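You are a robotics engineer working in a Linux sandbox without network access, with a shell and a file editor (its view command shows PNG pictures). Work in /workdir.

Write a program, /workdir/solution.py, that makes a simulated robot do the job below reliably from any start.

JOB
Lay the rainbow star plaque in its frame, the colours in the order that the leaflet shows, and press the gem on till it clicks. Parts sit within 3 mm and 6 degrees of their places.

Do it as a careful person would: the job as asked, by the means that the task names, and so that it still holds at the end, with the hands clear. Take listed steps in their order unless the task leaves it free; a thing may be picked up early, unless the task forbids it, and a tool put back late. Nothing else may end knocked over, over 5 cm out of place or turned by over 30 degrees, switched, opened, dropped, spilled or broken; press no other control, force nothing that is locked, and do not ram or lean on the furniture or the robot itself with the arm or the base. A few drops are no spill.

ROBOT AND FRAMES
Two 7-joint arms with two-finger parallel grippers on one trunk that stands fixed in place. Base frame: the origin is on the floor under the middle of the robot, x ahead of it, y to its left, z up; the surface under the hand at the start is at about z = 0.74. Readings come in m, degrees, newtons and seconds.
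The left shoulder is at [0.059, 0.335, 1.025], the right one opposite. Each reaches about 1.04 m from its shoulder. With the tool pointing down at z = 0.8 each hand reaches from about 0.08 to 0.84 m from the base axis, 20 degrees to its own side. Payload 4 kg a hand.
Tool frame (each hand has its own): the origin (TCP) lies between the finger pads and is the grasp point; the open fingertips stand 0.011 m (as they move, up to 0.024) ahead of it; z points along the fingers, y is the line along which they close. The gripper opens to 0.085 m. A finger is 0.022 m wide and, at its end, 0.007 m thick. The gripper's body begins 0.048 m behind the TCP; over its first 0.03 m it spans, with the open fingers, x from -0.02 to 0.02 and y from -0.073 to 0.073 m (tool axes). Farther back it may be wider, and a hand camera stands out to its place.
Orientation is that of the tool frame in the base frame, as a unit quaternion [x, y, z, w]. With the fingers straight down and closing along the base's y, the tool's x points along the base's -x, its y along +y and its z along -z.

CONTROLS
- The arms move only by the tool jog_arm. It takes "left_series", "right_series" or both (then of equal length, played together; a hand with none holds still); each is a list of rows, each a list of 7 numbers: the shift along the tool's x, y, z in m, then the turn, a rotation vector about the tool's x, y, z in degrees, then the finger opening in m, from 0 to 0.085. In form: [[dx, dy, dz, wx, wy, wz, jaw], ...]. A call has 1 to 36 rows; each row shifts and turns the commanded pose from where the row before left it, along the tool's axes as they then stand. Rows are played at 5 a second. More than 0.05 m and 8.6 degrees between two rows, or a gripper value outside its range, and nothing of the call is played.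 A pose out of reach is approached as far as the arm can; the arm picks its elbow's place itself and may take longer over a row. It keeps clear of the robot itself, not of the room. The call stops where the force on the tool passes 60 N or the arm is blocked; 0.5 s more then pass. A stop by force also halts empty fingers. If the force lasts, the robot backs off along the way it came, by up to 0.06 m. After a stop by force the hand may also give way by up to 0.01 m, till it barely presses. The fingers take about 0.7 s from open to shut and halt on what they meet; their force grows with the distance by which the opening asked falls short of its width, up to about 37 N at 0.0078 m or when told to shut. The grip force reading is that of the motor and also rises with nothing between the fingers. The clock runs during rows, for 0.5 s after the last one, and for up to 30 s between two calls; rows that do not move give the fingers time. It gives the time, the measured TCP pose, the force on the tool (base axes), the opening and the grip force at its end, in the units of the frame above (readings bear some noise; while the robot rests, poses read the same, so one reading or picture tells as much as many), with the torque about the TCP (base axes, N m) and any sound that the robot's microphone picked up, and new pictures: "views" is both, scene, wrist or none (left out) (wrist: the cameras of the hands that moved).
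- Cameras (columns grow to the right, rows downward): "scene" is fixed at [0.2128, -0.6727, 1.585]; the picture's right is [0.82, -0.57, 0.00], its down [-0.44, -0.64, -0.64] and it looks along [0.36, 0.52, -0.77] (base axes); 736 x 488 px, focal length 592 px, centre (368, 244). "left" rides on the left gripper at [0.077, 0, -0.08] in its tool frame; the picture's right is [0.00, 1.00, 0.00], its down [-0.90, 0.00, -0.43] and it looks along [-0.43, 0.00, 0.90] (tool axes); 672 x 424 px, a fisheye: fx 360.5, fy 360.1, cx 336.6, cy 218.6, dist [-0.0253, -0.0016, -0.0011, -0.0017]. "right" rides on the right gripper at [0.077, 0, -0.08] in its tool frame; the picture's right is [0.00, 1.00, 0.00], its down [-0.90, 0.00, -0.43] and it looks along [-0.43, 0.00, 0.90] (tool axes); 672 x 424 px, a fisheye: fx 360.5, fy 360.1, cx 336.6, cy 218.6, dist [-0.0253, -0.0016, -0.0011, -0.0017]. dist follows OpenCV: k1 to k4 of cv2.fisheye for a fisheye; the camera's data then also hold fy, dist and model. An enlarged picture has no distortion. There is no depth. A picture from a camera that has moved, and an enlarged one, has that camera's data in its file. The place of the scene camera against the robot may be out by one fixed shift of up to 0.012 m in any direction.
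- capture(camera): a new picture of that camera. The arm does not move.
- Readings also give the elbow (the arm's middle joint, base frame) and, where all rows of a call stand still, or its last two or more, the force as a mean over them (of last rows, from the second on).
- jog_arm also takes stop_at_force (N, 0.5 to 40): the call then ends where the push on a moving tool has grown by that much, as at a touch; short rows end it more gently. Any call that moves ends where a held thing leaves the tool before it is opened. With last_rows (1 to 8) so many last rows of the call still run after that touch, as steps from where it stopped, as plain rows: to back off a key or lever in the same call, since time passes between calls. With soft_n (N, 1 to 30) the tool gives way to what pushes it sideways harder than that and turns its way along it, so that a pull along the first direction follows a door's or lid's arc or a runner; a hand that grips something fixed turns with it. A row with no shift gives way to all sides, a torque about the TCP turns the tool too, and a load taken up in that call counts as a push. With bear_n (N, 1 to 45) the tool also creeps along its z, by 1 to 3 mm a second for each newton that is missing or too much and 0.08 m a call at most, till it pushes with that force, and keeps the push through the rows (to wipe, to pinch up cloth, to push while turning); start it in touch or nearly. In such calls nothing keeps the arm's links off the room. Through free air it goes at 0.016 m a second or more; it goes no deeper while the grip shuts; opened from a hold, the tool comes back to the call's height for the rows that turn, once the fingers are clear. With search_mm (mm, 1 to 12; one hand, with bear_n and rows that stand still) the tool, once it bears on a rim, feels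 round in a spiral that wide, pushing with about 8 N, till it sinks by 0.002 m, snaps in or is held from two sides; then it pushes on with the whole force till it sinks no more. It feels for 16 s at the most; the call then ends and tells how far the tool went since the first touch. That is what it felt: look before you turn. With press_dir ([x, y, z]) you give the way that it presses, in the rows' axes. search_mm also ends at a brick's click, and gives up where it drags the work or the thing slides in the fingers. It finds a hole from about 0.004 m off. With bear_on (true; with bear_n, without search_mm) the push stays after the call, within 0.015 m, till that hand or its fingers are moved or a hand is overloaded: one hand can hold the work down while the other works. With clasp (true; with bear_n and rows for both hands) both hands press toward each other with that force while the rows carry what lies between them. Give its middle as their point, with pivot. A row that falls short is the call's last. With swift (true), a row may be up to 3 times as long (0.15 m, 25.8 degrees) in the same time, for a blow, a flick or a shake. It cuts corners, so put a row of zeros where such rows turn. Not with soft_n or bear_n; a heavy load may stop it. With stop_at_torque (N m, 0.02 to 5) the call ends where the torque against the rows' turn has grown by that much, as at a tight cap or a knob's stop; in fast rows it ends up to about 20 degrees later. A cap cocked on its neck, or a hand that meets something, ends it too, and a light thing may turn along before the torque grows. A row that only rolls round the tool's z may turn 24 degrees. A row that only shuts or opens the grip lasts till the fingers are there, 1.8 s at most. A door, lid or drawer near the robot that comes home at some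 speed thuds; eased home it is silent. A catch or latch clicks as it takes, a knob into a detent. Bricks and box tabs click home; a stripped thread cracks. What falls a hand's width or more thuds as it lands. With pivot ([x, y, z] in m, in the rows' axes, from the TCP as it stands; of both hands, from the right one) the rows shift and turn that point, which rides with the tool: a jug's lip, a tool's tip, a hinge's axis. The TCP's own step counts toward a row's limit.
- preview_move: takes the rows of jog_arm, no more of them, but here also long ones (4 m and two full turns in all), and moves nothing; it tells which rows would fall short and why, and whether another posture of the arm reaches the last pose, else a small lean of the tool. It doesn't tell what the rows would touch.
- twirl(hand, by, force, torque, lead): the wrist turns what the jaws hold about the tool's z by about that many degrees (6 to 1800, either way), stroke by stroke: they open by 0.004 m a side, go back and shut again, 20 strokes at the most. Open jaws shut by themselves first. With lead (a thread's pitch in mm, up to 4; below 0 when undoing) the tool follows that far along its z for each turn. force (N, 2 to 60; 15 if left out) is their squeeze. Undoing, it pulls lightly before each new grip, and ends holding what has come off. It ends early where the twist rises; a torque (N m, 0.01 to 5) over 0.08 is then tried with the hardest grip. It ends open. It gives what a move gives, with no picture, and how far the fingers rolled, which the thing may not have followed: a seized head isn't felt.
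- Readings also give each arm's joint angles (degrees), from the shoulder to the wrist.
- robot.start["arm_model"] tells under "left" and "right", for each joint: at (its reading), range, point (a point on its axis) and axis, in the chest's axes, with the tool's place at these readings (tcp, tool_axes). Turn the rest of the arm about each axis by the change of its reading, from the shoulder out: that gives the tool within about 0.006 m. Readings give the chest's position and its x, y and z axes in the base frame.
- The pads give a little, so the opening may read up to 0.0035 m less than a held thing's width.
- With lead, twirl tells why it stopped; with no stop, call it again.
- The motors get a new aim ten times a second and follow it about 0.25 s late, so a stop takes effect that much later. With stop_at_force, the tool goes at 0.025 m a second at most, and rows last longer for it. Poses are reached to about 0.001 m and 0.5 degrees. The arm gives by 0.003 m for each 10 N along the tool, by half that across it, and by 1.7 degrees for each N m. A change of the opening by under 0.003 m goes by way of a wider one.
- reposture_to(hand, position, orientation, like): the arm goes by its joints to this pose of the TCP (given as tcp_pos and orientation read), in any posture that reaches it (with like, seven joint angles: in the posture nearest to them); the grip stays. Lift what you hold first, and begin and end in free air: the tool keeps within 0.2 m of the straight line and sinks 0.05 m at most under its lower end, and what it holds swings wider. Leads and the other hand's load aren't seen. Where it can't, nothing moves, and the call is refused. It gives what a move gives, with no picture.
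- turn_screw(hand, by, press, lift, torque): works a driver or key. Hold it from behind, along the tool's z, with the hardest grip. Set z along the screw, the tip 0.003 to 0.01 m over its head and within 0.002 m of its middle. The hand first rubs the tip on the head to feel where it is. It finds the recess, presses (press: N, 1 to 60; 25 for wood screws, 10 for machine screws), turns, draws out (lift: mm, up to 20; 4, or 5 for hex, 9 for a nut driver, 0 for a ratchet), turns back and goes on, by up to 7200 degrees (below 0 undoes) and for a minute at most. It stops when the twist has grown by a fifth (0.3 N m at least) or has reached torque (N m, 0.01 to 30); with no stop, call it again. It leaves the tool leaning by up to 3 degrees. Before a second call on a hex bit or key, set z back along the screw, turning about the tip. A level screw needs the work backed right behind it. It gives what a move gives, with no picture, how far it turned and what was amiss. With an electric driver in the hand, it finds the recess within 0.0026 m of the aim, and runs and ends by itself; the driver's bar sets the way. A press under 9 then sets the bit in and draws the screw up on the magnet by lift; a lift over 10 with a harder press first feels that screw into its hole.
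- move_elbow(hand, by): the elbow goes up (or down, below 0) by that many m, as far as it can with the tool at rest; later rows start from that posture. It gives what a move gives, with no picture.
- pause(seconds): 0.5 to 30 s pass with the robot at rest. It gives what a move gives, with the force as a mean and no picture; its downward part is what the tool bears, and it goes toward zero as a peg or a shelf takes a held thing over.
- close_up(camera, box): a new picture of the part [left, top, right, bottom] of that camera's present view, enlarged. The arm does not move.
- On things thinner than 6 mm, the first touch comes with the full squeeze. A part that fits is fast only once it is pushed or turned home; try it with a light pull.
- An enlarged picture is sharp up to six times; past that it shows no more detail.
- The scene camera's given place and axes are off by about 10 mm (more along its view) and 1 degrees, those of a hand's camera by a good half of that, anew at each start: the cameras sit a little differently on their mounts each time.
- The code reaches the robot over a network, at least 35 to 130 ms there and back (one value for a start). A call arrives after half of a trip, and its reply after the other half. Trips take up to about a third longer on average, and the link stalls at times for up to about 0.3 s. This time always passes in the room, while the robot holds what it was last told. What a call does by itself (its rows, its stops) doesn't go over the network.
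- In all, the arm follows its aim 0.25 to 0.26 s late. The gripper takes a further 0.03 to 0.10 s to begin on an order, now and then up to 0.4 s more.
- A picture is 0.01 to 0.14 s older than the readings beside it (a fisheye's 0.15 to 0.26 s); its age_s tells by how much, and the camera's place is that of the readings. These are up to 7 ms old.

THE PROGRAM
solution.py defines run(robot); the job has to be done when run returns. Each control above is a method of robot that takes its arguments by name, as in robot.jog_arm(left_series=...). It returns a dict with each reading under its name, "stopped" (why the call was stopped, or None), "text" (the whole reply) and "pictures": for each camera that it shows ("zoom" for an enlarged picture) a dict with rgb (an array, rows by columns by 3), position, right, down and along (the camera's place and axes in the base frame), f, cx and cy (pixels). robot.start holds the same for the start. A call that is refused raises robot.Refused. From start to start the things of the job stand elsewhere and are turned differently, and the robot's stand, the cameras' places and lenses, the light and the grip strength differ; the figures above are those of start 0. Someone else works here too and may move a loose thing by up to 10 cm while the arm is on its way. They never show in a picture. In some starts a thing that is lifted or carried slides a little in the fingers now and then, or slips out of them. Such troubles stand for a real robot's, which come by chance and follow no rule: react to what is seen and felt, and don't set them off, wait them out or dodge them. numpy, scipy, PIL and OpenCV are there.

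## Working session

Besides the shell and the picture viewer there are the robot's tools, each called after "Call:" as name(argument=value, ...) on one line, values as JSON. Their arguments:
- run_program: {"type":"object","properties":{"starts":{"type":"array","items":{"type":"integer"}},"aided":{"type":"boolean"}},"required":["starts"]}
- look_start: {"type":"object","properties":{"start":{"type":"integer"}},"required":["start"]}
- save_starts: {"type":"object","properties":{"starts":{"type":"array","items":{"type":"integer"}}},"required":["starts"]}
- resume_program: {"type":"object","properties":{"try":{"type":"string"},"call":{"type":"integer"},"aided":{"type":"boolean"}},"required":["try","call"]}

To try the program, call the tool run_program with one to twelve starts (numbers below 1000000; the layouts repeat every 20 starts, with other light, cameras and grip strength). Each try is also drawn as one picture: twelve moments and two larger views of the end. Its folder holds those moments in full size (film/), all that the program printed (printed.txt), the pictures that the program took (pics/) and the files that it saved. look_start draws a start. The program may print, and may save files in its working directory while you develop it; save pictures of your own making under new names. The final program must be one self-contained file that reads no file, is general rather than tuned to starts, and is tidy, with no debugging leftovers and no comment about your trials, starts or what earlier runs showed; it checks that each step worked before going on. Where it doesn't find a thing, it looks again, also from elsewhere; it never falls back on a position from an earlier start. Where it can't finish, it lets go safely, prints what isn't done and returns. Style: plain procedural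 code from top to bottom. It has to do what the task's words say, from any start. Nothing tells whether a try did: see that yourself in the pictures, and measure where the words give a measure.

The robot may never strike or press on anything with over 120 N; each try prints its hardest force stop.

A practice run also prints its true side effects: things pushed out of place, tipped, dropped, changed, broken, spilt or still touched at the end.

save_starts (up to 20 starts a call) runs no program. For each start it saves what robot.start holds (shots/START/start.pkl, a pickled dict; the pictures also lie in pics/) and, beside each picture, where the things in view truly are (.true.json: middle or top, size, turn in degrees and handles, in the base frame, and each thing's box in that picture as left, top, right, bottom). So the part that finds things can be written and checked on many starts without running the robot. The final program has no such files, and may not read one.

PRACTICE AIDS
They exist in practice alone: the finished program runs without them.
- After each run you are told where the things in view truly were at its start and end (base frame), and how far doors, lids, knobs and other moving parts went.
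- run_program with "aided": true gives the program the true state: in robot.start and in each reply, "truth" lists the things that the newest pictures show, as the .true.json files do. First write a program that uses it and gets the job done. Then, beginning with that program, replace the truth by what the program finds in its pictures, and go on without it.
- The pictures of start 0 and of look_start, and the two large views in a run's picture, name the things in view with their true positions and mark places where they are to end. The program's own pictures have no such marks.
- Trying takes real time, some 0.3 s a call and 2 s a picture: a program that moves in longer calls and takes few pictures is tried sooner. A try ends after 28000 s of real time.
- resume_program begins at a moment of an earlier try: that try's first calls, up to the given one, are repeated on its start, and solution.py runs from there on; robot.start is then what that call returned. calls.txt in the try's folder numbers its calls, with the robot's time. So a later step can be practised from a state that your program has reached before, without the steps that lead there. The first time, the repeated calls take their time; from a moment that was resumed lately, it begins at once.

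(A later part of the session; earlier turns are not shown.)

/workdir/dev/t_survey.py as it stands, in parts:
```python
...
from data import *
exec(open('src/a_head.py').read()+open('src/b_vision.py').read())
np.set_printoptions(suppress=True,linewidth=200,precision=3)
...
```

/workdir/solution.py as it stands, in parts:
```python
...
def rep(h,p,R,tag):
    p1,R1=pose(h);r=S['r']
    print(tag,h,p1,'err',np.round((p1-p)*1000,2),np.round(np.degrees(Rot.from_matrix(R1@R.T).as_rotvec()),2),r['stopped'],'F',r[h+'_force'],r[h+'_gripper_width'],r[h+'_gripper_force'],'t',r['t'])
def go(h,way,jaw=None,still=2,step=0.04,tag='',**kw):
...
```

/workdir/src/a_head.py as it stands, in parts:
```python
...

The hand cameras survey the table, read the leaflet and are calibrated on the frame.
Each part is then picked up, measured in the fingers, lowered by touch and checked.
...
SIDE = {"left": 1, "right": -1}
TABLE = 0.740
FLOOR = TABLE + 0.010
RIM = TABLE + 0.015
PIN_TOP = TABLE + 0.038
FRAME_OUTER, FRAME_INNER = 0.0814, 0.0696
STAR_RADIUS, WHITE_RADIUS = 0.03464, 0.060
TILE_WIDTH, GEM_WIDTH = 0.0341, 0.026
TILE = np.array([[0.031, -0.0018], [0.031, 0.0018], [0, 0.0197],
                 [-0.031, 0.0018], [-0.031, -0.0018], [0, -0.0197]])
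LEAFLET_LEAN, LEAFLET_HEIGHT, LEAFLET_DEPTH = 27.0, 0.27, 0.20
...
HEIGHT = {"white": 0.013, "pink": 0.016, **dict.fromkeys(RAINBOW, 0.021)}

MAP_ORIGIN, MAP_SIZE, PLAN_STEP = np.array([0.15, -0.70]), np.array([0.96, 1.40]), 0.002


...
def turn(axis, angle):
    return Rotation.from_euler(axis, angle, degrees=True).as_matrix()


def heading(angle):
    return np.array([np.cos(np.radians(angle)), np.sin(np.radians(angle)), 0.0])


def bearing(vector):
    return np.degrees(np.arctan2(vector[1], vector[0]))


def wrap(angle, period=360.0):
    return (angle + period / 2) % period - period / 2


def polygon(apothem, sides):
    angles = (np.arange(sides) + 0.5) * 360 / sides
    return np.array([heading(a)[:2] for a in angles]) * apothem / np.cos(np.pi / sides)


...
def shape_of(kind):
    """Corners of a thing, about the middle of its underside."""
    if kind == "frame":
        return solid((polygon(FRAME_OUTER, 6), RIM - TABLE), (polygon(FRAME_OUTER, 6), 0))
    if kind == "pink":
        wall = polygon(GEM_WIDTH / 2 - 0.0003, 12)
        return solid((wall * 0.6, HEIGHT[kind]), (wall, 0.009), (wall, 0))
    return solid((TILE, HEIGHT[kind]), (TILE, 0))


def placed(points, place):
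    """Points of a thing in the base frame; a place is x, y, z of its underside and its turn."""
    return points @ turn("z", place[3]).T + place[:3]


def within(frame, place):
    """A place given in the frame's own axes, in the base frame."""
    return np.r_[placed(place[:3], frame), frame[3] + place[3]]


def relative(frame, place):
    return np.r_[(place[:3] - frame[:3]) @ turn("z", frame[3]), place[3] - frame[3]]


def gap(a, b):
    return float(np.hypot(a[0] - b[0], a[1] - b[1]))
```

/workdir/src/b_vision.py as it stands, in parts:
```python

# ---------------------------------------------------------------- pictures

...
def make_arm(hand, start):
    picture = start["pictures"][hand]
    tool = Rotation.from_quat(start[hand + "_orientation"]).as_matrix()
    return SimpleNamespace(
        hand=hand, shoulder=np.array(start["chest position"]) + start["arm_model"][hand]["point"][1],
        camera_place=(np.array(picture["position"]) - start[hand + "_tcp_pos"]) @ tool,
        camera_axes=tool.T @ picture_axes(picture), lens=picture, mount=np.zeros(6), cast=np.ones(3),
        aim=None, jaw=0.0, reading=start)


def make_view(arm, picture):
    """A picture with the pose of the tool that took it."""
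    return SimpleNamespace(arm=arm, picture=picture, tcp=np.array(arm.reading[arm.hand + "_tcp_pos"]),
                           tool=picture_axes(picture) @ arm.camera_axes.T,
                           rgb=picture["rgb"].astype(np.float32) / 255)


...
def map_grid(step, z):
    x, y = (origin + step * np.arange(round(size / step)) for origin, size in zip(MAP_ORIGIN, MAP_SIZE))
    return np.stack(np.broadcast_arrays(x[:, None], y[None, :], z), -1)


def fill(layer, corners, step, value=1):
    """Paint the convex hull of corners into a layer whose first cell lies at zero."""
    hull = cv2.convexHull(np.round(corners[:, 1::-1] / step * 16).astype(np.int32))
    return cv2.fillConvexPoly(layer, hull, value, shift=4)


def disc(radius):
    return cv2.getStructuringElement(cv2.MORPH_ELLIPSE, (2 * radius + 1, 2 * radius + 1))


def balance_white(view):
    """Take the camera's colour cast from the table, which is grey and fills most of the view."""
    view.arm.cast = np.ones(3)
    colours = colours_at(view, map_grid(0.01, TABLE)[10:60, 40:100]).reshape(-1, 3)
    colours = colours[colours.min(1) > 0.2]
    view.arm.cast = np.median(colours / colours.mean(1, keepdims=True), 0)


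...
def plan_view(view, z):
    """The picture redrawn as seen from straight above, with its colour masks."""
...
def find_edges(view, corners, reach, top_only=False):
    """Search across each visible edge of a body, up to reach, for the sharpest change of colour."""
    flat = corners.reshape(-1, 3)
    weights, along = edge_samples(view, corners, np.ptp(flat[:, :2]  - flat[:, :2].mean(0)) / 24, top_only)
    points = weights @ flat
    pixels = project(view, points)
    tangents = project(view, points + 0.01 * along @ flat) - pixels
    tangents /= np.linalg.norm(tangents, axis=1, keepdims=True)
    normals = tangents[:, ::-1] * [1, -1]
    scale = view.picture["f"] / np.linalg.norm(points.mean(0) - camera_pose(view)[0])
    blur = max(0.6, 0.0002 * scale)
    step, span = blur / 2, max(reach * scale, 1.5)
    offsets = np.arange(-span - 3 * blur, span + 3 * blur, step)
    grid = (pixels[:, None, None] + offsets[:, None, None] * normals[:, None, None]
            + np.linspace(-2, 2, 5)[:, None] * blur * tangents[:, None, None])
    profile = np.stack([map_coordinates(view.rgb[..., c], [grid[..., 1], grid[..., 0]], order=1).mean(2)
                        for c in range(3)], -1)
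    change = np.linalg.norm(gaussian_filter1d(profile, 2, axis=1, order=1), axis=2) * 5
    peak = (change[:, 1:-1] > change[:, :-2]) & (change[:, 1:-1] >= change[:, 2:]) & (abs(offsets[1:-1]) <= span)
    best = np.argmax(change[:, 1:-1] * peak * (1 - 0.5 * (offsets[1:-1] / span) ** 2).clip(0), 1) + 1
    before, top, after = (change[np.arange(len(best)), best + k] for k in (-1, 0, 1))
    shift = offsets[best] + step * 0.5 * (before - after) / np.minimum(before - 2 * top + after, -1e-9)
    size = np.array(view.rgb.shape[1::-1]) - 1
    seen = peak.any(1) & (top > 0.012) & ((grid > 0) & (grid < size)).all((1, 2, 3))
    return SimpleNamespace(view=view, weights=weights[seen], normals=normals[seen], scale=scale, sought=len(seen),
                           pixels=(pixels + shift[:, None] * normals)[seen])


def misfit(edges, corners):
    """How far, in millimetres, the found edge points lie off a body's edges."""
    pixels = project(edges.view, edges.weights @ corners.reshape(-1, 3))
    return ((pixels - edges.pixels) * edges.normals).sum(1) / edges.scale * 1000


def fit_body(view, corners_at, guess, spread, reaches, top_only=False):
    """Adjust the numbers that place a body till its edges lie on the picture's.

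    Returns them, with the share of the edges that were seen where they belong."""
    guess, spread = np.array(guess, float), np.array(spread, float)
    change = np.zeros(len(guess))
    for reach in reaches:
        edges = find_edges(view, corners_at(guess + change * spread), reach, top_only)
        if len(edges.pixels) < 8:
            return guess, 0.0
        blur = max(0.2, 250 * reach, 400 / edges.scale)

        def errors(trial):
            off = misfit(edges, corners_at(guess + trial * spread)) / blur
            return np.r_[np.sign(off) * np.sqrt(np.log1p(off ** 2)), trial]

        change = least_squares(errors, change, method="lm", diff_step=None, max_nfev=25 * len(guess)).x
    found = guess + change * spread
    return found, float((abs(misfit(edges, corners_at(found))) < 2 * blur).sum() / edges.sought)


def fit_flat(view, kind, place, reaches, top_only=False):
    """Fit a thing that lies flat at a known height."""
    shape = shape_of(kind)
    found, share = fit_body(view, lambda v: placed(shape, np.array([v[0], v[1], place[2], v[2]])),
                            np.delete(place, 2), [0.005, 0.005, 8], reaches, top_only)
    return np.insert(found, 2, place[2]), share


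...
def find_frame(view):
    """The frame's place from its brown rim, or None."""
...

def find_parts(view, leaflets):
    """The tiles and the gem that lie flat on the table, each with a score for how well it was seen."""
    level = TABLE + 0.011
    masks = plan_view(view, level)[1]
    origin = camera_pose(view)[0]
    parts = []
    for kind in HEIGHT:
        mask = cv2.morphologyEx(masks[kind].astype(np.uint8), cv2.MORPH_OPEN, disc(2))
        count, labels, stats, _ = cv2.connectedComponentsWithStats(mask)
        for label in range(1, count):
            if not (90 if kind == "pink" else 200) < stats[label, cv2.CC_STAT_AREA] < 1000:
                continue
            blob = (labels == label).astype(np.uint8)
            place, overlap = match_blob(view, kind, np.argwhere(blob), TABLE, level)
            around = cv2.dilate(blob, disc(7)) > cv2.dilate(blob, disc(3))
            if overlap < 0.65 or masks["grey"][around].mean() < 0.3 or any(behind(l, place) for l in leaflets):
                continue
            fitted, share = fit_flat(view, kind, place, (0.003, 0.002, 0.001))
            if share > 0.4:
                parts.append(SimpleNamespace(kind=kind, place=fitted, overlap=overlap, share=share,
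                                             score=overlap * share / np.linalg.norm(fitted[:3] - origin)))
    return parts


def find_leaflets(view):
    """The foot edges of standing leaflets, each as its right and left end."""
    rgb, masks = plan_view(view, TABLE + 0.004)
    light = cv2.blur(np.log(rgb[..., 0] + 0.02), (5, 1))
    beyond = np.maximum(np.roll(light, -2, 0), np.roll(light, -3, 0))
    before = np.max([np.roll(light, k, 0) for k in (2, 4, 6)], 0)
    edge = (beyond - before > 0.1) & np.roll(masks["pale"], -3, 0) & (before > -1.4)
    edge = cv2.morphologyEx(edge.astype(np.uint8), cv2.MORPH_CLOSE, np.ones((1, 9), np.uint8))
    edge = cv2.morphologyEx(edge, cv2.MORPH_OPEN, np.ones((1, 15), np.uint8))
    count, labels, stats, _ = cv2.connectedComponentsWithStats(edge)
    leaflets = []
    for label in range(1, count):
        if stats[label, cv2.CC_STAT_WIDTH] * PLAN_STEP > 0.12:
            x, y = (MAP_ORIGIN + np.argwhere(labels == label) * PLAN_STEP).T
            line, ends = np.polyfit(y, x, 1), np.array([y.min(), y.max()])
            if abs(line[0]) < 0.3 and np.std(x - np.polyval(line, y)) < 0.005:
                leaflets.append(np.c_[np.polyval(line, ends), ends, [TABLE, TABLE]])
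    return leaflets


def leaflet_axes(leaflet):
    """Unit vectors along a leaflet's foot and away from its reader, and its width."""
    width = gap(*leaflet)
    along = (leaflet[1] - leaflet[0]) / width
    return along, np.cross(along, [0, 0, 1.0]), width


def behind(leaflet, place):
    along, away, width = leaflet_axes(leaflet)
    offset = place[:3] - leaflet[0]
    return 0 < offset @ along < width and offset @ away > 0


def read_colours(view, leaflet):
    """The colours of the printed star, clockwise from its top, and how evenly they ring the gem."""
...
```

View /workdir/pics/m.png

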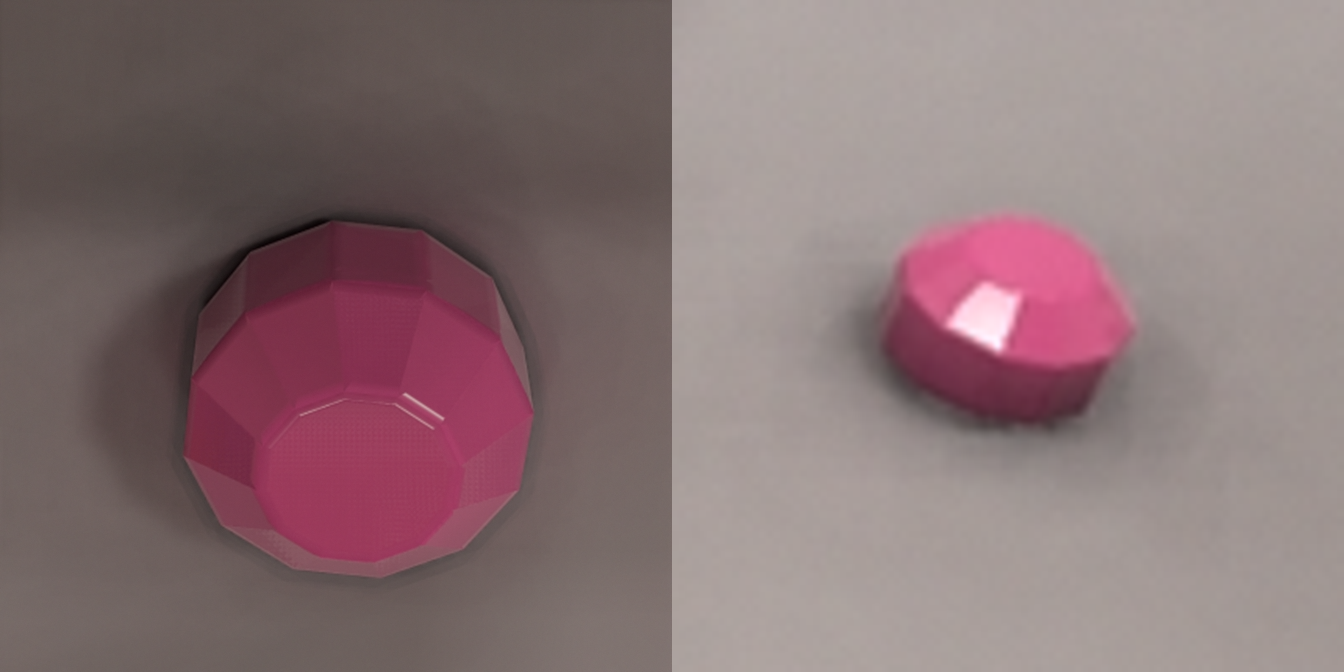

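```bash
cd /workdir; python3 - <<'E'
import re
s=open('src/b_vision.py').read()
s=s.replace('np.ptp(flat[:, :2]  - flat[:, :2].mean(0)) / 24','np.ptp(flat[:, :2], axis=0).max() / 24')
s=s.replace(', method="lm", diff_step=None, max_nfev',', method="lm", max_nfev')
s=s.replace('''def find_parts(view, leaflets):''','''def find_parts(view, frame, leaflets):''')
s=s.replace('''        mask = cv2.morphologyEx(masks[kind].astype(np.uint8), cv2.MORPH_OPEN, disc(2))
        count,''','''        mask = cv2.morphologyEx(masks[kind].astype(np.uint8), cv2.MORPH_CLOSE, disc(3 if kind == "pink" else 0))
        mask = cv2.morphologyEx(mask, cv2.MORPH_OPEN, disc(2))
        count,''')
s=s.replace('''            if overlap < 0.65 or masks["grey"][around].mean() < 0.3 or any(behind(l, place) for l in leaflets):
                continue
            fitted, share = fit_flat(view, kind, place, (0.003, 0.002, 0.001))
            if share > 0.4:
                parts.append(SimpleNamespace(kind=kind, place=fitted, overlap=overlap, share=share,
                                             score=overlap * share / np.linalg.norm(fitted[:3] - origin)))
''','''            if (overlap < 0.6 or masks["grey"][around].mean() < 0.3 or gap(place, frame) < FRAME_OUTER
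                    or any(behind(leaflet, place) for leaflet in leaflets)):
                continue
            place, share = fit_flat(view, kind, place, (0.003, 0.002, 0.001))
            if overlap * share > 0.43:
                parts.append(SimpleNamespace(kind=kind, place=place,
                                             score=overlap * share / np.linalg.norm(place[:3] - origin)))
                parts[-1].q = (overlap, share)  #D
''')
s=s.replace('''def find_leaflets(view):
    """The foot edges of standing leaflets, each as its right and left end."""''','''def find_leaflets(view, frame):
    """The foot edges of the leaflets that stand beyond the work, each as its right and left end."""''')
s=s.replace('''    edge = (beyond - before > 0.1) & np.roll(masks["pale"], -3, 0) & (before > -1.4)
    edge = cv2.morphologyEx(edge.astype(np.uint8), cv2.MORPH_CLOSE, np.ones((1, 9), np.uint8))''','''    table = ~masks["strong"] & (light > np.median(light[masks["grey"]]) - 0.5)
    edge = (beyond - before > 0.1) & np.roll(masks["pale"], -3, 0) & np.roll(table, 5, 0)
    edge = cv2.morphologyEx(edge.astype(np.uint8), cv2.MORPH_CLOSE, np.ones((1, 5), np.uint8))''')
s=s.replace('''if abs(line[0]) < 0.3 and np.std(x - np.polyval(line, y)) < 0.005:''','''if abs(line[0]) < 0.3 and np.std(x - np.polyval(line, y)) < 0.005 and x.mean() > frame[0]:''')
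open('src/b_vision.py','w').write(s)
s=open('src/a_head.py').read()
s=s.replace('GEM_WIDTH = 0.0341, 0.026','GEM_WIDTH = 0.0341, 0.0251').replace('polygon(GEM_WIDTH / 2 - 0.0003, 12)','polygon(GEM_WIDTH / 2, 12)').replace('(wall * 0.6, HEIGHT[kind]), (wall, 0.009)','(wall * 0.58, HEIGHT[kind]), (wall, 0.010)')
s=s.replace('''MAP_ORIGIN, MAP_SIZE, PLAN_STEP = np.array([0.15, -0.70]), np.array([0.96, 1.40]), 0.002
''','''MAP_ORIGIN, MAP_SIZE = np.array([0.15, -0.70]), np.array([0.96, 1.40])
PLAN_STEP, MAP_STEP = 0.002, 0.001

WRIST_TO_TCP = 0.309
REACH = (0.30, 0.718)
SWING = (2.0, 338.0)
POSTURE = [-20, 25, -50, 82, 18, 85, 145]
CARRY = TABLE + 0.046
HOVER = 0.07


class Mishap(Exception):
    """A step that didn't work and has to be begun again."""
''')
open('src/a_head.py','w').write(s)
E
cat > src/c_motion.py <<'E'


# ---------------------------------------------------------------- the hand and its room
# A pose is x, y, z of the TCP, the yaw of the hand and its tilt about the line the fingers close along.

def tool_axes(pose):
    return turn("z", pose[3]) @ turn("y", -pose[4]) @ np.diag([-1.0, 1.0, -1.0])


def raised(pose, height):
    return pose + [0, 0, height, 0, 0]


def swing_of(arm, pose):
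    """How far the wrist is wound: the hand's yaw against the direction from the shoulder."""
    return SIDE[arm.hand] * (pose[3] - bearing(pose[:3] - arm.shoulder))


def with_swing(arm, position, swing, tilt):
    return np.r_[position, bearing(position - arm.shoulder) + SIDE[arm.hand] * swing, tilt]


def unwound(arm, pose):
    return with_swing(arm, pose[:3], swing_of(arm, pose) % 360, pose[4])


def stretch(arm, pose):
    lean = np.radians(pose[4])
    wrist = pose[:3] - WRIST_TO_TCP * (heading(pose[3]) * np.sin(lean) - [0, 0, np.cos(lean)])
    return np.linalg.norm(wrist - arm.shoulder)


def reachable(arm, pose):
    return SWING[0] <= swing_of(arm, pose) <= SWING[1] and REACH[0] <= stretch(arm, pose) <= REACH[1]


def fingertip(opening):
    """How far the fingertips stand ahead of the TCP."""
    return np.interp(opening, [0, 0.026, 0.034, 0.045, 0.060, 0.085], [0.0237, 0.024, 0.0233, 0.0217, 0.0189, 0.011])


def hand_points(narrow, wide):
    """Points on the outside of the hand, in tool axes, for all openings from narrow to wide."""
    tip, points = fingertip(narrow), []
    for x, side in itertools.product(np.linspace(-0.011, 0.011, 9), (-1, 1)):
        points += [[x, side * y, tip] for y in np.linspace(narrow / 2, wide / 2 + 0.007, 4)]
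        points += [[x, side * narrow / 2, tip - 0.012], [x, side * (wide / 2 + 0.015), tip - 0.015]]
        points += [[1.7 * x, side * (wide / 2 + 0.031), z] for z in (-0.02, -0.05, -0.075)]
    for angle in range(0, 360, 15):
        points += [heading(angle) * 0.047 + [0, 0, z] for z in np.arange(-0.06, -0.31, -0.03)]
    for angle, rise in itertools.product(range(0, 360, 30), range(-60, 90, 30)):
        points.append(turn("z", angle) @ turn("y", rise) @ [0.032, 0, 0] + [0.085, 0, -0.095])
    return np.array(points)


def clearance(heights, points, pose):
    """How far the lowest of the hand's points stays above what stands under it."""
    world = points @ tool_axes(pose).T + pose[:3]
    cells = np.round((world[:, :2] - MAP_ORIGIN) / MAP_STEP).astype(int).clip(0, np.array(heights.shape) - 1)
    return (world[:, 2] - heights[cells[:, 0], cells[:, 1]]).min()


def stamp(heights, outline, top, margin):
    """Raise the height map over a convex outline and a margin round it."""
    grown = (outline[:, None, :2] + polygon(margin, 8)).reshape(-1, 2) - MAP_ORIGIN
    low = np.floor(grown.min(0) / MAP_STEP).astype(int).clip(0)
    high = np.ceil(grown.max(0) / MAP_STEP).astype(int).clip(0) + 1
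    patch = heights[low[0]:high[0], low[1]:high[1]]
    if patch.size:
        covered = fill(np.zeros(patch.shape, np.uint8), grown - low * MAP_STEP, MAP_STEP) > 0
        patch[covered] = np.maximum(patch[covered], top)


def height_map(job, without=None):
    """The heights of all that is known to stand on the table, but for one part."""
    heights = job.scenery.copy()
    for part in job.parts:
        if part is not without:
            stamp(heights, placed(shape_of(part.kind)[-1], part.place), part.place[2] + HEIGHT[part.kind], 0.003)
    stamp(heights, placed(shape_of("frame")[0], job.frame), RIM, 0.001)
    stamp(heights, job.frame[None], PIN_TOP, 0.004)
    for slot in job.slots:
        if slot.actual is not None and slot is not without:
            place = within(job.frame, slot.actual)
            stamp(heights, placed(shape_of(slot.kind)[-1], place), place[2] + HEIGHT[slot.kind], 0.001)
    return heights


# ---------------------------------------------------------------- moving

def measured(arm):
    reading = arm.reading
    return (np.array(reading[arm.hand + "_tcp_pos"]),
            Rotation.from_quat(reading[arm.hand + "_orientation"]).as_matrix())


def opening(arm):
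    return arm.reading[arm.hand + "_gripper_width"]


def leg(arm, start, end, pace=0.04):
    """Poses, one for each row, that ease the hand from start to end."""
    ends = np.array([np.r_[pose[:3], swing_of(arm, pose), pose[4]] for pose in (start, end)])
    change = ends[1] - ends[0]
    length = max(np.linalg.norm(change[:3]) / pace, (np.hypot(*change[3:]) + abs(end[3] - start[3] - SIDE[arm.hand] * change[3])) / 7.5)
    count = int(np.ceil(length)) + (3 if pace > 0.01 and length > 0.2 else 1)
    steps = np.minimum(np.minimum(np.arange(count) + 1.5, np.arange(count)[::-1] + 0.4), 2.5) if pace > 0.01 else np.ones(count)
    return [with_swing(arm, row[:3], row[3], row[4]) for row in ends[0] + np.outer(np.cumsum(steps) / steps.sum(), change)]


def resume_from_reading(arm):
    position, axes = measured(arm)
    arm.aim = (position, axes)
    yaw = arm.pose[3] + wrap(bearing(axes[:, 1]) - 90 - arm.pose[3])
    arm.pose = np.r_[position, yaw, np.degrees(np.arctan2(-axes[2, 0], -axes[2, 2]))]


def play(job, arm, poses, jaw=None, look=False, **options):
    """Send the hand through poses. Returns why it was stopped, or None; a picture goes to arm.view."""
    arm.jaw = arm.jaw if jaw is None else jaw
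    for first in range(0, len(poses), 36):
        batch, rows = poses[first:first + 36], []
        position, axes = arm.aim
        for pose in batch:
            step = Rotation.from_matrix(axes.T @ tool_axes(pose)).as_rotvec(degrees=True)
            rows.append([float(v) for v in (*(pose[:3] - position) @ axes, *step, arm.jaw)])
            position, axes = pose[:3], tool_axes(pose)
        views = "wrist" if look and first + 36 >= len(poses) else "none"
        arm.reading = job.robot.jog_arm(**{arm.hand + "_series": rows}, views=views, **options)
        arm.view = make_view(arm, arm.reading["pictures"][arm.hand]) if views == "wrist" else None
        reached, turned = measured(arm)
        drift = Rotation.from_matrix(turned @ axes.T).as_rotvec()
        log_move(job, arm, batch[-1], reached - position, drift, options)  #D
        if arm.reading["stopped"] or "out of reach" in arm.reading["text"]:
            arm.pose = min(batch, key=lambda pose: np.linalg.norm(pose[:3] - reached) + 0.1 * np.linalg.norm(tool_axes(pose) - turned))
            if "row's line" in (arm.reading["stopped"] or ""):
                arm.pose = np.r_[arm.pose[:2], reached[2], arm.pose[3:]]
                arm.aim = (arm.pose[:3], tool_axes(arm.pose))
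            else:
                resume_from_reading(arm)
            return arm.reading["stopped"] or "out of reach"
        arm.pose = batch[-1]
        trust = 0.0 if options or first + 36 < len(poses) else 0.1
        arm.aim = (position + trust * (reached - position), Rotation.from_rotvec(trust * drift).as_matrix() @ axes)
    return None


def move(job, arm, *goals, jaw=None, look=False, pace=0.04):
    poses = [arm.pose]
    for goal in goals:
        poses += leg(arm, poses[-1], goal, pace)
    trouble = play(job, arm, poses[1:] + poses[-1:] * (2 if look else 1), jaw, look)
    if trouble:
        raise Mishap(f"the {arm.hand} hand didn't get there: {trouble}")


def set_jaw(job, arm, jaw):
    play(job, arm, [arm.pose] * 2, jaw)


def lower(job, arm, z, force=3.0, pace=0.0015):
    """Go straight down till the TCP is at z or the hand touches. Returns the height reached."""
    play(job, arm, leg(arm, arm.pose, np.r_[arm.pose[:2], z, arm.pose[3:]], pace), stop_at_force=force)
    return measured(arm)[0][2]


def travel(job, arm, goal, jaw=None, look=False):
    """Go to a pose through free air, drawing back to turn the hand if there is no room on the way."""
    if job.busy is not arm and job.busy is not None:
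        park(job)
    job.busy = arm
    heights = height_map(job)
    points = hand_points(arm.jaw, arm.jaw) if jaw is None else hand_points(min(jaw, arm.jaw), max(jaw, arm.jaw))
    if arm.load:
        points = np.r_[points, held_corners(arm.load, np.zeros(6)).reshape(-1, 3)]
    routes = [[goal]]
    for radius, rise in ((0.56, 0.0), (0.46, 0.0), (0.46, 0.15)):
        route = []
        for pose in (arm.pose, goal):
            out = (pose[:3] - arm.shoulder) * [1, 1, 0]
            spot = pose[:3] - out * max(0.0, 1 - radius / np.linalg.norm(out)) + [0, 0, rise]
            route.append(with_swing(arm, spot, swing_of(arm, pose), pose[4] if arm.load else 0.0))
        routes.append(route + [goal])

    def room(route):
        poses = [pose for start, end in zip([arm.pose] + route, route) for pose in leg(arm, start, end)]
        return min(0.002, *(min(clearance(heights, points, pose), REACH[1] + 0.008 - stretch(arm, pose)) for pose in poses))

    route = next((route for route in routes if room(route) >= 0.002), None) or max(routes, key=room)
    note("travel", arm.hand, len(route), round(room(route), 4))  #D
    move(job, arm, *route, jaw=jaw, look=look)


def rest_pose(arm):
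    return with_swing(arm, np.array([0.38, 0.38 * SIDE[arm.hand], 1.05]), 20, 0)


def park(job):
    if job.busy:
        travel(job, job.busy, rest_pose(job.busy))
        job.busy = None


def straighten(job, arm):
    """Bring an arm to rest with its elbow out and its wrist unwound."""
    pose = rest_pose(arm)
    arm.reading = job.robot.reposture_to(hand=arm.hand, position=pose[:3].tolist(), like=POSTURE,
                                         orientation=Rotation.from_matrix(tool_axes(pose)).as_quat().tolist())
    arm.pose, arm.aim = pose, (pose[:3], tool_axes(pose))
    note("straighten", arm.reading["text"])  #D
E
cat > src/d_job.py <<'E'


# ---------------------------------------------------------------- surveying

def survey_pose(arm, x, y, tilt):
    pose = np.array([x, y * SIDE[arm.hand], 1.11, 0.0, tilt])
    return with_swing(arm, pose[:3], max(swing_of(arm, pose), 5.0), tilt)


def survey(job, spots):
    views = []
    for arm, spot in itertools.product(job.arms, spots):
        travel(job, arm, survey_pose(arm, *spot), jaw=0.0, look=True)
        views.append(arm.view)
    return views


def locate_frame(job, views):
    """Take the frame's place from the views, keeping count of which of its sides is which."""
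    for view in views:
        place = find_frame(view)
        if place is not None and not any(behind(leaflet, place) for leaflet in job.leaflets):
            job.frame = np.r_[place[:3], job.frame[3] + wrap(place[3] - job.frame[3], 60)]
            return True
    return False


def seek_frame(job):
    for spot in SURVEY_SPOTS[::-1] + SEARCH_SPOTS:
        for arm in sorted(job.arms, key=lambda arm: arm is not job.busy):
            travel(job, arm, survey_pose(arm, *spot), jaw=0.0, look=True)
            if locate_frame(job, [arm.view]):
                return
    raise Mishap("the frame is nowhere to be seen")


def note_parts(job, found):
    """Let newly seen parts replace what was known of them; the best sighting of each counts."""
    for part in sorted(found, key=lambda part: part.score):
        job.parts = [old for old in job.parts
                     if gap(old.place, part.place) > 0.022 and (old.kind != part.kind or old.kind == "white")] + [part]


def map_scenery(job, views):
    """Note the leaflets, the parts, the bare table and whatever else stands about."""
    job.leaflets = [leaflet for view in views for leaflet in find_leaflets(view, job.frame)]
    job.parts = []
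    note_parts(job, [part for view in views for part in find_parts(view, job.frame, job.leaflets)])
    masks = [plan_view(view, TABLE + 0.008)[1] for view in views]
    clutter = np.all([mask["strong"] | mask["dark"] for mask in masks], 0).astype(np.uint8)
    bare = np.any([mask["grey"] for mask in masks], 0).astype(np.uint8)
    for kind, place in [("frame", job.frame)] + [(part.kind, part.place) for part in job.parts]:
        outline = (placed(shape_of(kind)[-1], place)[:, None, :2] + polygon(0.02, 8)).reshape(-1, 2) - MAP_ORIGIN
        fill(clutter, outline, PLAN_STEP, 0)
        fill(bare, outline, PLAN_STEP, 1)
    clutter = cv2.dilate(cv2.morphologyEx(clutter, cv2.MORPH_OPEN, disc(2)), disc(2))
    grid = map_grid(MAP_STEP, TABLE)
    job.bare = cv2.resize(bare, grid.shape[1::-1], interpolation=cv2.INTER_NEAREST)
    job.scenery = TABLE + 0.03 * cv2.resize(clutter, grid.shape[1::-1], interpolation=cv2.INTER_NEAREST).astype(np.float32)
    for leaflet in job.leaflets:
        along, away, width = leaflet_axes(leaflet)
        across, depth = (grid - leaflet[0]) @ along, (grid - leaflet[0]) @ away + 0.006
        rise = np.clip(depth / np.tan(np.radians(LEAFLET_LEAN)), 0, LEAFLET_HEIGHT)
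        under = (abs(across - width / 2) < width / 2 + 0.008) & (depth < LEAFLET_DEPTH)
        job.scenery = np.maximum(job.scenery, TABLE + rise * under).astype(np.float32)


def lay_out_slots(job, views):
    """Read the leaflet and list the places to fill, in the order of its steps."""
    readings = [read_colours(view, leaflet) for view in views for leaflet in find_leaflets(view, job.frame)]
    evenness, colours = max(readings, default=(0, None))
    if evenness < 0.65:
        return False
    corners = [("white", WHITE_RADIUS, FLOOR, 30 - 60 * k, 90) for k in range(6)]
    star = [(colour, STAR_RADIUS, FLOOR, -60 * k, 0) for k, colour in enumerate(colours)]
    job.slots = [SimpleNamespace(kind=kind, angle=angle, actual=None,
                                 place=np.r_[heading(angle)[:2] * radius, z - TABLE, angle + twist])
                 for kind, radius, z, angle, twist in corners + star + [("pink", 0, FLOOR + HEIGHT["red"], 0, 0)]]
    note("colours", evenness, colours)  #D
    return True


def viewpoint(job, arm, target, swing, tilt, distance=0.21):
    """A free pose from which the hand camera looks at the target, as near that swing and tilt as may be."""
    heights, points = height_map(job), hand_points(0.085, 0.085)
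    inward = -heading(bearing(target - arm.shoulder))
    choices = itertools.product((0, 0.025, 0.05, 0.075), range(-24, 25, 6))
    for back, lean in sorted(choices, key=lambda choice: choice[0] / 0.003 + abs(choice[1] - tilt)):
        pose = with_swing(arm, target, swing, lean)
        pose[:3] += back * inward - tool_axes(pose) @ (arm.camera_place + distance * arm.camera_axes[:, 2])
        if reachable(arm, pose) and clearance(heights, points, pose) > 0.02:
            return pose
    return None


def calibrate(job, arm):
    """Find how the hand camera really sits, from views of the frame all round."""
    views, places = [], []
    for swing, tilt in ((20, 22), (40, 0), (100, 0), (180, -12), (250, 0)):
        pose = viewpoint(job, arm, job.frame[:3] + [0, 0, RIM - TABLE], swing, tilt)
        if pose is not None:
            travel(job, arm, pose, jaw=0.085, look=True)
            place = find_frame(arm.view)
            if place is None or gap(place, job.frame) > 0.035:
                return False
            views.append(arm.view)
            places.append(place)
    if len(views) < 3:
        return False
    shape = shape_of("frame")
    edges = [find_edges(view, placed(shape, place), 0.003) for view, place in zip(views, places)]

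    def errors(numbers):
        arm.mount = numbers[3:] / 1000
        job.frame = np.array([numbers[0] / 1000, numbers[1] / 1000, TABLE, numbers[2]])
        return np.concatenate([misfit(seen, placed(shape, job.frame)) for seen in edges] + [numbers[3:] / 30])

    last = job.frame[3]
    numbers = np.r_[places[0][:2] * 1000, last + wrap(places[0][3] - last, 60), arm.mount * 1000]
    edges = [find_edges(view, placed(shape, np.r_[place[:3], numbers[2] + wrap(place[3] - numbers[2], 60)]), 0.003)
             for view, place in zip(views, places)]
    for reach in (0.002, 0.001, 0.001):
        numbers = least_squares(errors, numbers, loss="cauchy", f_scale=400 * reach).x
        errors(numbers)
        edges = [find_edges(view, placed(shape, job.frame), reach) for view in views]
    shares = [(abs(misfit(seen, placed(shape, job.frame))) < 0.5).sum() / seen.sought for seen in edges]
    note("calibrate", arm.hand, numbers, np.array(shares), [np.round((fit_flat(v, "frame", job.frame, (.001, .001))[0] - job.frame)[[0, 1, 3]] * [1000, 1000, 1], 2).tolist() for v in views])  #D
    return min(shares) > 0.4


# ---------------------------------------------------------------- planning a grasp

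def grip_pose(arm, grip, place, flip):
    """The pose in which the hand holds, with this grip, a part that is at this place."""
    pose = np.array([0, 0, 0, place[3] + grip.angle + flip, grip.tilt], float)
    tip = place[:3] + heading(pose[3]) * grip.shift + [0, 0, grip.height]
    pose[:3] = tip - fingertip(grip.width) * tool_axes(pose)[:, 2]
    return unwound(arm, pose)


def list_grips(kind, any_way):
    """Ways to hold a part. Only those on a tile's flat sides are exact enough for the frame."""
    axes = [(angle, GEM_WIDTH) for angle in range(0, 180, 30)] if kind == "pink" else [(30, TILE_WIDTH), (-30, TILE_WIDTH)]
    if any_way and kind != "pink":
        axes += [(90, 2 * TILE[0, 0]), (0, 2 * TILE[2, 1])]
    tilts = range(-42, 43, 6) if any_way else range(-24, 25, 4)
    for (angle, width), tilt in itertools.product(axes, tilts):
        sag = 0.011 * np.sin(np.radians(abs(tilt)))
        flat = width == TILE_WIDTH
        lowest = 0.0018 if kind == "pink" or any_way else HEIGHT[kind] - 0.0078 - sag / 3
        for shift in (0, -0.002, 0.002, -0.004, 0.004) if flat and not any_way else (0,):
            yield SimpleNamespace(angle=angle, width=width, tilt=tilt, height=lowest + sag,
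                                  shift=shift + np.sign(tilt) * sag * flat,
                                  cost=(abs(tilt) / 12) ** 1.5 + abs(shift) / 0.008 + (0 if flat or kind == "pink" else 1.5))


def strain(arm, pose):
    return max(0.0, stretch(arm, pose) - REACH[1] + 0.025) / 0.02


def plan_move(job, part, slot):
    """The cheapest arm and grip that take a part into its slot, or just off the table if slot is None."""
    heights, plans = height_map(job, without=part), []
    goal = within(job.frame, slot.place) if slot else None
    clouds = {}
    for arm, grip in itertools.product(job.arms, list_grips(part.kind, slot is None)):
        if grip.width not in clouds:
            clouds[grip.width] = [hand_points(grip.width, grip.width + more) for more in (PICK_GAP + 0.004, LET_GO_GAP)]
        picks = [grip_pose(arm, grip, part.place, flip) for flip in (0, 180)]
        picks = [pose for pose in picks if reachable(arm, pose) and reachable(arm, raised(pose, HOVER))
                 and clearance(heights, clouds[grip.width][0], pose) > 0.001]
        for pick, flip in itertools.product(picks, (0, 180) if slot else (0,)):
            cost = (grip.cost + strain(arm, pick) + (arm is not job.busy) * 0.4
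                    + abs(swing_of(arm, pick) - swing_of(arm, arm.pose)) / 400
                    + 2 * sum(arm is other and abs(pick[3] - yaw) < 20 for other, yaw in job.balked))
            if slot:
                put = grip_pose(arm, grip, goal, flip)
                drop = max(0.0, 0.0012 - clearance(heights, clouds[grip.width][1], put))
                if not (reachable(arm, put) and reachable(arm, raised(put, HOVER)) and drop <= MOST_DROP.get(part.kind, 0.0105)):
                    continue
                cost += (strain(arm, put) + max(0.0, drop - 0.002) / 0.005 + abs(swing_of(arm, put) - swing_of(arm, pick)) / 400
                         + 2 * sum(arm is other and abs(put[3] - yaw) < 20 for other, yaw in job.balked))
            plans.append(SimpleNamespace(arm=arm, grip=grip, pick=pick, put=put if slot else None, cost=cost))
    return min(plans, key=lambda plan: plan.cost, default=None)


# ---------------------------------------------------------------- handling

def held_corners(load, slip):
    """Corners of the held part in tool axes, after a slip: a shift and a turn in degrees about its middle."""
    shape = shape_of(load.kind)
    middle = np.array([0, 0, HEIGHT[load.kind] / 2])
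    axes = Rotation.from_rotvec(slip[3:], degrees=True).as_matrix() @ load.axes
    return (shape - middle) @ axes.T + load.axes @ middle + load.position + slip[:3]


def pose_for(arm, place, yaw):
    """The pose, near this yaw, that sets the held part flat at a place."""
    up, long = arm.load.axes[:, 2], arm.load.axes[:, 0]
    tilt = np.degrees(np.arctan2(-up[0], -up[2]))
    twist = bearing(tool_axes([0, 0, 0, 0, tilt]) @ long)
    pose = np.array([0, 0, 0, yaw + wrap(place[3] - twist - yaw, 30 if arm.load.kind == "pink" else 180), tilt])
    pose[:3] = place[:3] - tool_axes(pose) @ arm.load.position
    return pose


def check_load(arm):
    if abs(opening(arm) - arm.load.width) > 0.004:
        arm.load = None
        raise Mishap("the part left the fingers")


def choose_part(job, kind):
    """A loose part of this kind; the table is searched if none is known."""
    for spots in [[]] + [[spot] for spot in SURVEY_SPOTS + SEARCH_SPOTS]:
        for view in survey(job, spots):
            note_parts(job, find_parts(view, job.frame, job.leaflets))
        known = [part for part in job.parts if part.kind == kind]
        if known:
            return min(known, key=lambda part: gap(part.place, job.frame) - 0.01 * part.score)
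    raise Mishap(f"no {kind} part is to be seen")


def pick_up(job, part, slot):
    """Look at a part from close by, grip it and lift it. Returns the plan that was used."""
    plan = None
    for _ in range(4):
        seen_from = plan
        plan = plan_move(job, part, slot) or plan_move(job, part, None)
        if plan is None:
            job.parts.remove(part)
            raise Mishap(f"the {part.kind} part is out of reach")
        arm, grip = plan.arm, plan.grip
        note("plan", part.kind, part.place, arm.hand, vars(grip), plan.pick, plan.put, round(plan.cost, 2))  #D
        if seen_from and seen_from.arm is arm and gap(plan.pick, arm.pose) < 0.03 and abs(plan.pick[3] - arm.pose[3]) < 25:
            break
        travel(job, arm, raised(plan.pick, HOVER), jaw=min(0.085, grip.width + PICK_GAP), look=True)
        found = find_parts(arm.view, job.frame, job.leaflets)
        job.parts = [other for other in job.parts if other is not part]
        note_parts(job, found)
        same = [other for other in found if other.kind == part.kind and gap(other.place, part.place) < 0.13]
        if not same:
            raise Mishap(f"the {part.kind} part isn't where it was")
        part = min(same, key=lambda other: gap(other.place, part.place))
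        note("seen", part.kind, part.place, part.q)  #D
    else:
        raise Mishap(f"the {part.kind} part doesn't stay put")
    above = part.place[2] + HEIGHT[part.kind] + 0.006 - (part.place[2] + grip.height - 0.011 * np.sin(np.radians(abs(grip.tilt))))
    move(job, arm, raised(plan.pick, 0.04), raised(plan.pick, above), jaw=min(0.085, grip.width + PICK_GAP))
    if lower(job, arm, plan.pick[2], pace=0.002) > plan.pick[2] + 0.003:
        raise Mishap("the fingers landed on something")
    set_jaw(job, arm, 0.0)
    job.parts = [other for other in job.parts if other is not part]
    tcp, axes = measured(arm)
    squared = turn("z", bearing(axes[:, 1]) - 90 - grip.angle)
    arm.load = SimpleNamespace(kind=part.kind, width=grip.width, position=(part.place[:3] - tcp) @ axes * [1, 0, 1],
                               axes=tool_axes([0, 0, 0, grip.angle, np.degrees(np.arctan2(-axes[2, 0], -axes[2, 2]))]).T)
    note("gripped", opening(arm), arm.reading[arm.hand + "_gripper_force"], arm.load.position * 1000, ((part.place[:3] - tcp) @ axes)[1] * 1000)  #D
    if abs(opening(arm) - grip.width) > 0.002:
        arm.load = None
        raise Mishap("the fingers didn't close on the part")
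    move(job, arm, raised(plan.pick, CARRY - part.place[2]))
    check_load(arm)
    return plan


def let_go(job, arm, look=True):
    set_jaw(job, arm, min(0.085, opening(arm) + LET_GO_GAP))
    arm.load = None
    move(job, arm, raised(arm.pose, 0.02))
    move(job, arm, raised(arm.pose, HOVER - 0.02), jaw=0.085, look=look)


def put_aside(job, arm):
    """Set the held part down on bare table where both hands can reach it."""
    heights, points = height_map(job), hand_points(arm.load.width, 0.085)
    free = cv2.distanceTransform(((heights < TABLE + 0.001) & (job.bare > 0)).astype(np.uint8), cv2.DIST_L2, 3) * MAP_STEP
    spots = map_grid(0.01, TABLE).reshape(-1, 3)
    costs = np.hypot(spots[:, 0] - 0.5, spots[:, 1] - job.frame[1] / 2) + 10 * np.maximum(0, 0.06 - free[::10, ::10].ravel())
    for spot, extra in itertools.product(spots[np.argsort(costs)[:150]], (0, 40, -40, 90, -90)):
        level = pose_for(arm, np.r_[spot, 0], 0)
        yaw = with_swing(arm, spot, np.clip(swing_of(arm, arm.pose) + extra, 15, 325), 0)[3]
        place = np.r_[spot, yaw - level[3]]
        pose = pose_for(arm, place, yaw)
        if reachable(arm, pose) and clearance(heights, points, raised(pose, 0.003)) > 0:
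            break
    else:
        raise Mishap("there is no room to set the part down")
    kind = arm.load.kind
    travel(job, arm, raised(pose, CARRY - TABLE))
    check_load(arm)
    move(job, arm, raised(pose, 0.018))
    lower(job, arm, pose[2] - 0.004)
    let_go(job, arm)
    note_parts(job, [SimpleNamespace(kind=kind, place=place, score=0)])
    note_parts(job, find_parts(arm.view, job.frame, job.leaflets))


def track_frame(job, view):
    """Bring the frame's place up to date from a near view. False if it isn't in the picture."""
    place, share = fit_flat(view, "frame", job.frame, (0.004, 0.002, 0.001, 0.001))
    note("frame", (place - job.frame)[[0, 1, 3]] * [1000, 1000, 1], round(share, 2))  #D
    if share < 0.3:
        return locate_frame(job, [view])
    job.frame = place
    return True


def measure_load(arm):
    """Correct where the held part is thought to sit in the fingers, from the newest picture."""
    view, load = arm.view, arm.load

    def corners(slip):
        return held_corners(load, slip) @ view.tool.T + view.tcp

    slip, share = fit_body(view, corners, np.zeros(6), [0.001, 0.0002, 0.0001, 0.1, 0.2, 0.2], (0.0015, 0.001, 0.0006))
    free, share2 = fit_body(view, corners, np.zeros(6), [0.003, 0.0005, 0.003, 0.2, 5, 0.5], (0.003, 0.0015, 0.001, 0.0006))  #D
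    note("load", slip * [1000, 1000, 1000, 1, 1, 1], round(share, 2), "free", free * [1000, 1000, 1000, 1, 1, 1], round(share2, 2))  #D
    if share > 0.4:
        load.position = load.position + slip[:3] * [1, 0, 0]


def outward(slot, distance):
    return slot.place + np.r_[heading(slot.angle) * distance, 0]


def insert_tile(job, arm, slot, yaw):
    """Lower the held tile into its slot, shove it toward the rim to leave room for the rest, and let go."""
    white = slot.kind == "white"
    entry = outward(slot, -0.004 if white else 0.0004)
    points = hand_points(arm.load.width, arm.load.width + LET_GO_GAP)
    for attempt in range(6):
        travel(job, arm, raised(pose_for(arm, within(job.frame, entry), yaw), CARRY - FLOOR), look=True)
        check_load(arm)
        before = job.frame
        if not track_frame(job, arm.view):
            raise Mishap("the frame isn't where it was")
        if gap(before, job.frame) > 0.01:
            continue
        measure_load(arm)
        pose = pose_for(arm, within(job.frame, entry), yaw)
        drop = max(0.0018, 0.0012 - clearance(height_map(job), points, pose))
        if not reachable(arm, pose) and stretch(arm, pose) > REACH[1] + 0.008 or drop > MOST_DROP.get(slot.kind, 0.0105) + 0.002:
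            raise Mishap("this grip no longer suits the slot")
        move(job, arm, raised(pose, 0.018 if white else 0.031), pace=0.008)
        reached = lower(job, arm, pose[2] + drop)
        note("lowered", slot.kind, attempt, round(drop * 1000, 1), round((reached - pose[2]) * 1000, 1), (measured(arm)[0] - pose[:3]) * 1000)  #D
        check_load(arm)
        if reached < pose[2] + drop + 0.0015:
            break
        move(job, arm, raised(pose, CARRY - FLOOR))
    else:
        raise Mishap(f"the {slot.kind} tile doesn't go in")
    if white:
        along = [heading(slot.angle + side) for side in (60, -60)]
        shoves = [slot.place[:3] + 0.002 * along[0] - 0.002 * along[1], slot.place[:3] + 0.002 * along[0] + 0.002 * along[1]]
    else:
        shoves = [outward(slot, 0.0014)[:3]]
    move(job, arm, *[raised(pose_for(arm, within(job.frame, np.r_[spot, slot.place[3]]), yaw), drop) for spot in shoves], pace=0.001)
    let_go(job, arm)
    return drop


def inspect(job, arm, slot):
    """Measure where a tile lies in the frame, from the newest picture."""
    place, share = fit_flat(arm.view, slot.kind, within(job.frame, outward(slot, 0.0008)), (0.002, 0.001, 0.0006), top_only=True)
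    off = relative(job.frame, place) - slot.place
    note("inspect", slot.kind, slot.angle, off[:2] @ turn("z", slot.angle)[:2, :2] * 1000, round(off[3], 2), round(share, 2))  #D
    return relative(job.frame, place), share


def press_gem(job, arm, slot, yaw):
    travel(job, arm, raised(pose_for(arm, within(job.frame, slot.place), yaw), CARRY - FLOOR - HEIGHT["red"]), look=True)
    check_load(arm)
    track_frame(job, arm.view)
    measure_load(arm)
    pose = pose_for(arm, within(job.frame, slot.place), yaw)
    move(job, arm, raised(pose, 0.012), pace=0.008)
    reached = lower(job, arm, pose[2] - 0.001, pace=0.001)
    note("gem", (measured(arm)[0] - pose[:3]) * 1000, arm.reading["text"])  #D
    for force in (10, 20, 30, 40):
        play(job, arm, [arm.pose] * 8, bear_n=force, press_dir=(-tool_axes(arm.pose)[2]).tolist())
        resume_from_reading(arm)
        note("gem", force, (measured(arm)[0] - pose[:3]) * 1000, arm.reading["text"])  #D
        if "click" in arm.reading["text"]:
            break
    let_go(job, arm)


def fill_slot(job, slot):
    part = choose_part(job, slot.kind)
    plan = pick_up(job, part, slot)
    arm = plan.arm
    if plan.put is None:
        put_aside(job, arm)
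    elif slot.kind == "pink":
        press_gem(job, arm, slot, plan.put[3])
        slot.actual = slot.place
    else:
        insert_tile(job, arm, slot, plan.put[3])
        track_frame(job, arm.view)
        slot.actual, share = inspect(job, arm, slot)
        for other in job.slots:  #D
            if other.actual is not None and other is not slot:  #D
                inspect(job, arm, other)  #D


def recover(job):
    arm = job.busy
    if arm.load:
        move(job, arm, raised(arm.pose, max(0, CARRY + 0.03 - arm.pose[2])))
        put_aside(job, arm)
    else:
        set_jaw(job, arm, min(0.085, opening(arm) + LET_GO_GAP))
        move(job, arm, raised(arm.pose, max(0, TABLE + 0.13 - arm.pose[2])))


def run(robot):
    job = SimpleNamespace(robot=robot, arms=[make_arm(hand, robot.start) for hand in SIDE], busy=None,
                          frame=np.array([0, 0, TABLE, 0.0]), parts=[], slots=[], leaflets=[], balked=[],
                          scenery=map_grid(MAP_STEP, TABLE)[..., 2].astype(np.float32))
    for arm in job.arms:
        straighten(job, arm)
    views = survey(job, SURVEY_SPOTS)
    for view in views[::2]:
        balance_white(view)
    if not locate_frame(job, views[::-1]):
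        seek_frame(job)
    map_scenery(job, views)
    for arm in job.arms[::-1]:
        calibrate(job, arm)
    map_scenery(job, views)
    lay_out_slots(job, views)
    dump(job)  #D
    for slot in job.slots:
        for _ in range(6):
            try:
                fill_slot(job, slot)
            except Mishap as mishap:
                print(mishap)
                note("MISHAP", mishap)  #D
                recover(job)
            if slot.actual is not None:
                break
        else:
            break
    park(job)
E
python3 - <<'E'
s=open('/workdir/src/a_head.py').read()
s=s.replace('''HOVER = 0.07
''','''HOVER = 0.07
PICK_GAP, LET_GO_GAP = 0.014, 0.007
MOST_DROP = {"white": 0.0028, "pink": 0.0}
SURVEY_SPOTS = [(0.42, 0.22, -10), (0.56, 0.22, 12)]
SEARCH_SPOTS = [(0.56, 0.05, 10), (0.58, 0.38, 12), (0.40, 0.02, -10), (0.40, 0.40, -10)]
''')
open('/workdir/src/a_head.py','w').write(s)
s=open('/workdir/src/b_vision.py').read()
s=s.replace('aim=None, jaw=0.0, reading=start)','pose=None, aim=None, jaw=start[hand + "_gripper_width"], load=None, reading=start, view=None)')
open('/workdir/src/b_vision.py','w').write(s)
E
cat > src/z_dev.py <<'E'


import pickle, time, os
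np.set_printoptions(suppress=True, linewidth=250, precision=3)
_D = SimpleNamespace(n=0, t=0, calls=0)
def note(*a):
    with open("log.txt", "a") as f:
        print(f"[{_D.calls} {_D.t:.0f}]", *a, file=f)
def log_move(job, arm, pose, err, drift, options):
    r = arm.reading
    _D.t = r["t"]; _D.calls += 1
    extra = [(k, v) for k, v in r.items() if k.startswith("sound") or "heard" in k]
    lines = [l for l in r["text"].split("\n") if not l.startswith(("t:", "left_", "right_", "chest", "left joints", "right joints"))]
    tag = ""
    if arm.view is not None:
        _D.n += 1; tag = f"VIEW{_D.n}"
        v = arm.view
        with open(f"v{_D.n:03d}.pkl", "wb") as f:
            pickle.dump(dict(hand=arm.hand, picture=v.picture, tcp=v.tcp, tool=v.tool, mount=arm.mount, cast=arm.cast, frame=job.frame,
                             load=None if not arm.load else dict(vars(arm.load)), truth=r.get("truth"), camera_place=arm.camera_place, camera_axes=arm.camera_axes,
                             slots=[dict(vars(s)) for s in job.slots], leaflets=job.leaflets), f)
    note("  mv", arm.hand[0], pose, np.round(err * 1000, 1), np.round(np.degrees(drift), 1), "w", r[arm.hand + "_gripper_width"], "F", r[arm.hand + "_force"], "j7", r[arm.hand + "_joint angles"][6], "ez", r[arm.hand + "_elbow"][2], options or "", tag, "|".join(lines)[:260])
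def dump(job):
    note("leaflets", [l[:, :2].round(3).ravel().tolist() for l in job.leaflets])
    for p in job.parts: note("part", p.kind, p.place, np.array(p.q))
    h = height_map(job)
    cv2.imwrite("heights.png", (np.sqrt((h - TABLE).clip(0) / 0.27) * 225 + 30 * job.bare)[::-1, ::-1].astype(np.uint8))
E
cat > build.sh <<'E'
#!/bin/bash
cd /workdir
if [ "$1" = final ]; then cat src/[a-y]_*.py | grep -v '#D$' > solution.py; else cat src/[a-z]_*.py > solution.py; fi
python3 -m pyflakes solution.py 2>/dev/null; python3 -c "import solution"
E
chmod +x build.sh; ./build.sh; wc -l solution.py
```

```text
1091 solution.py
```

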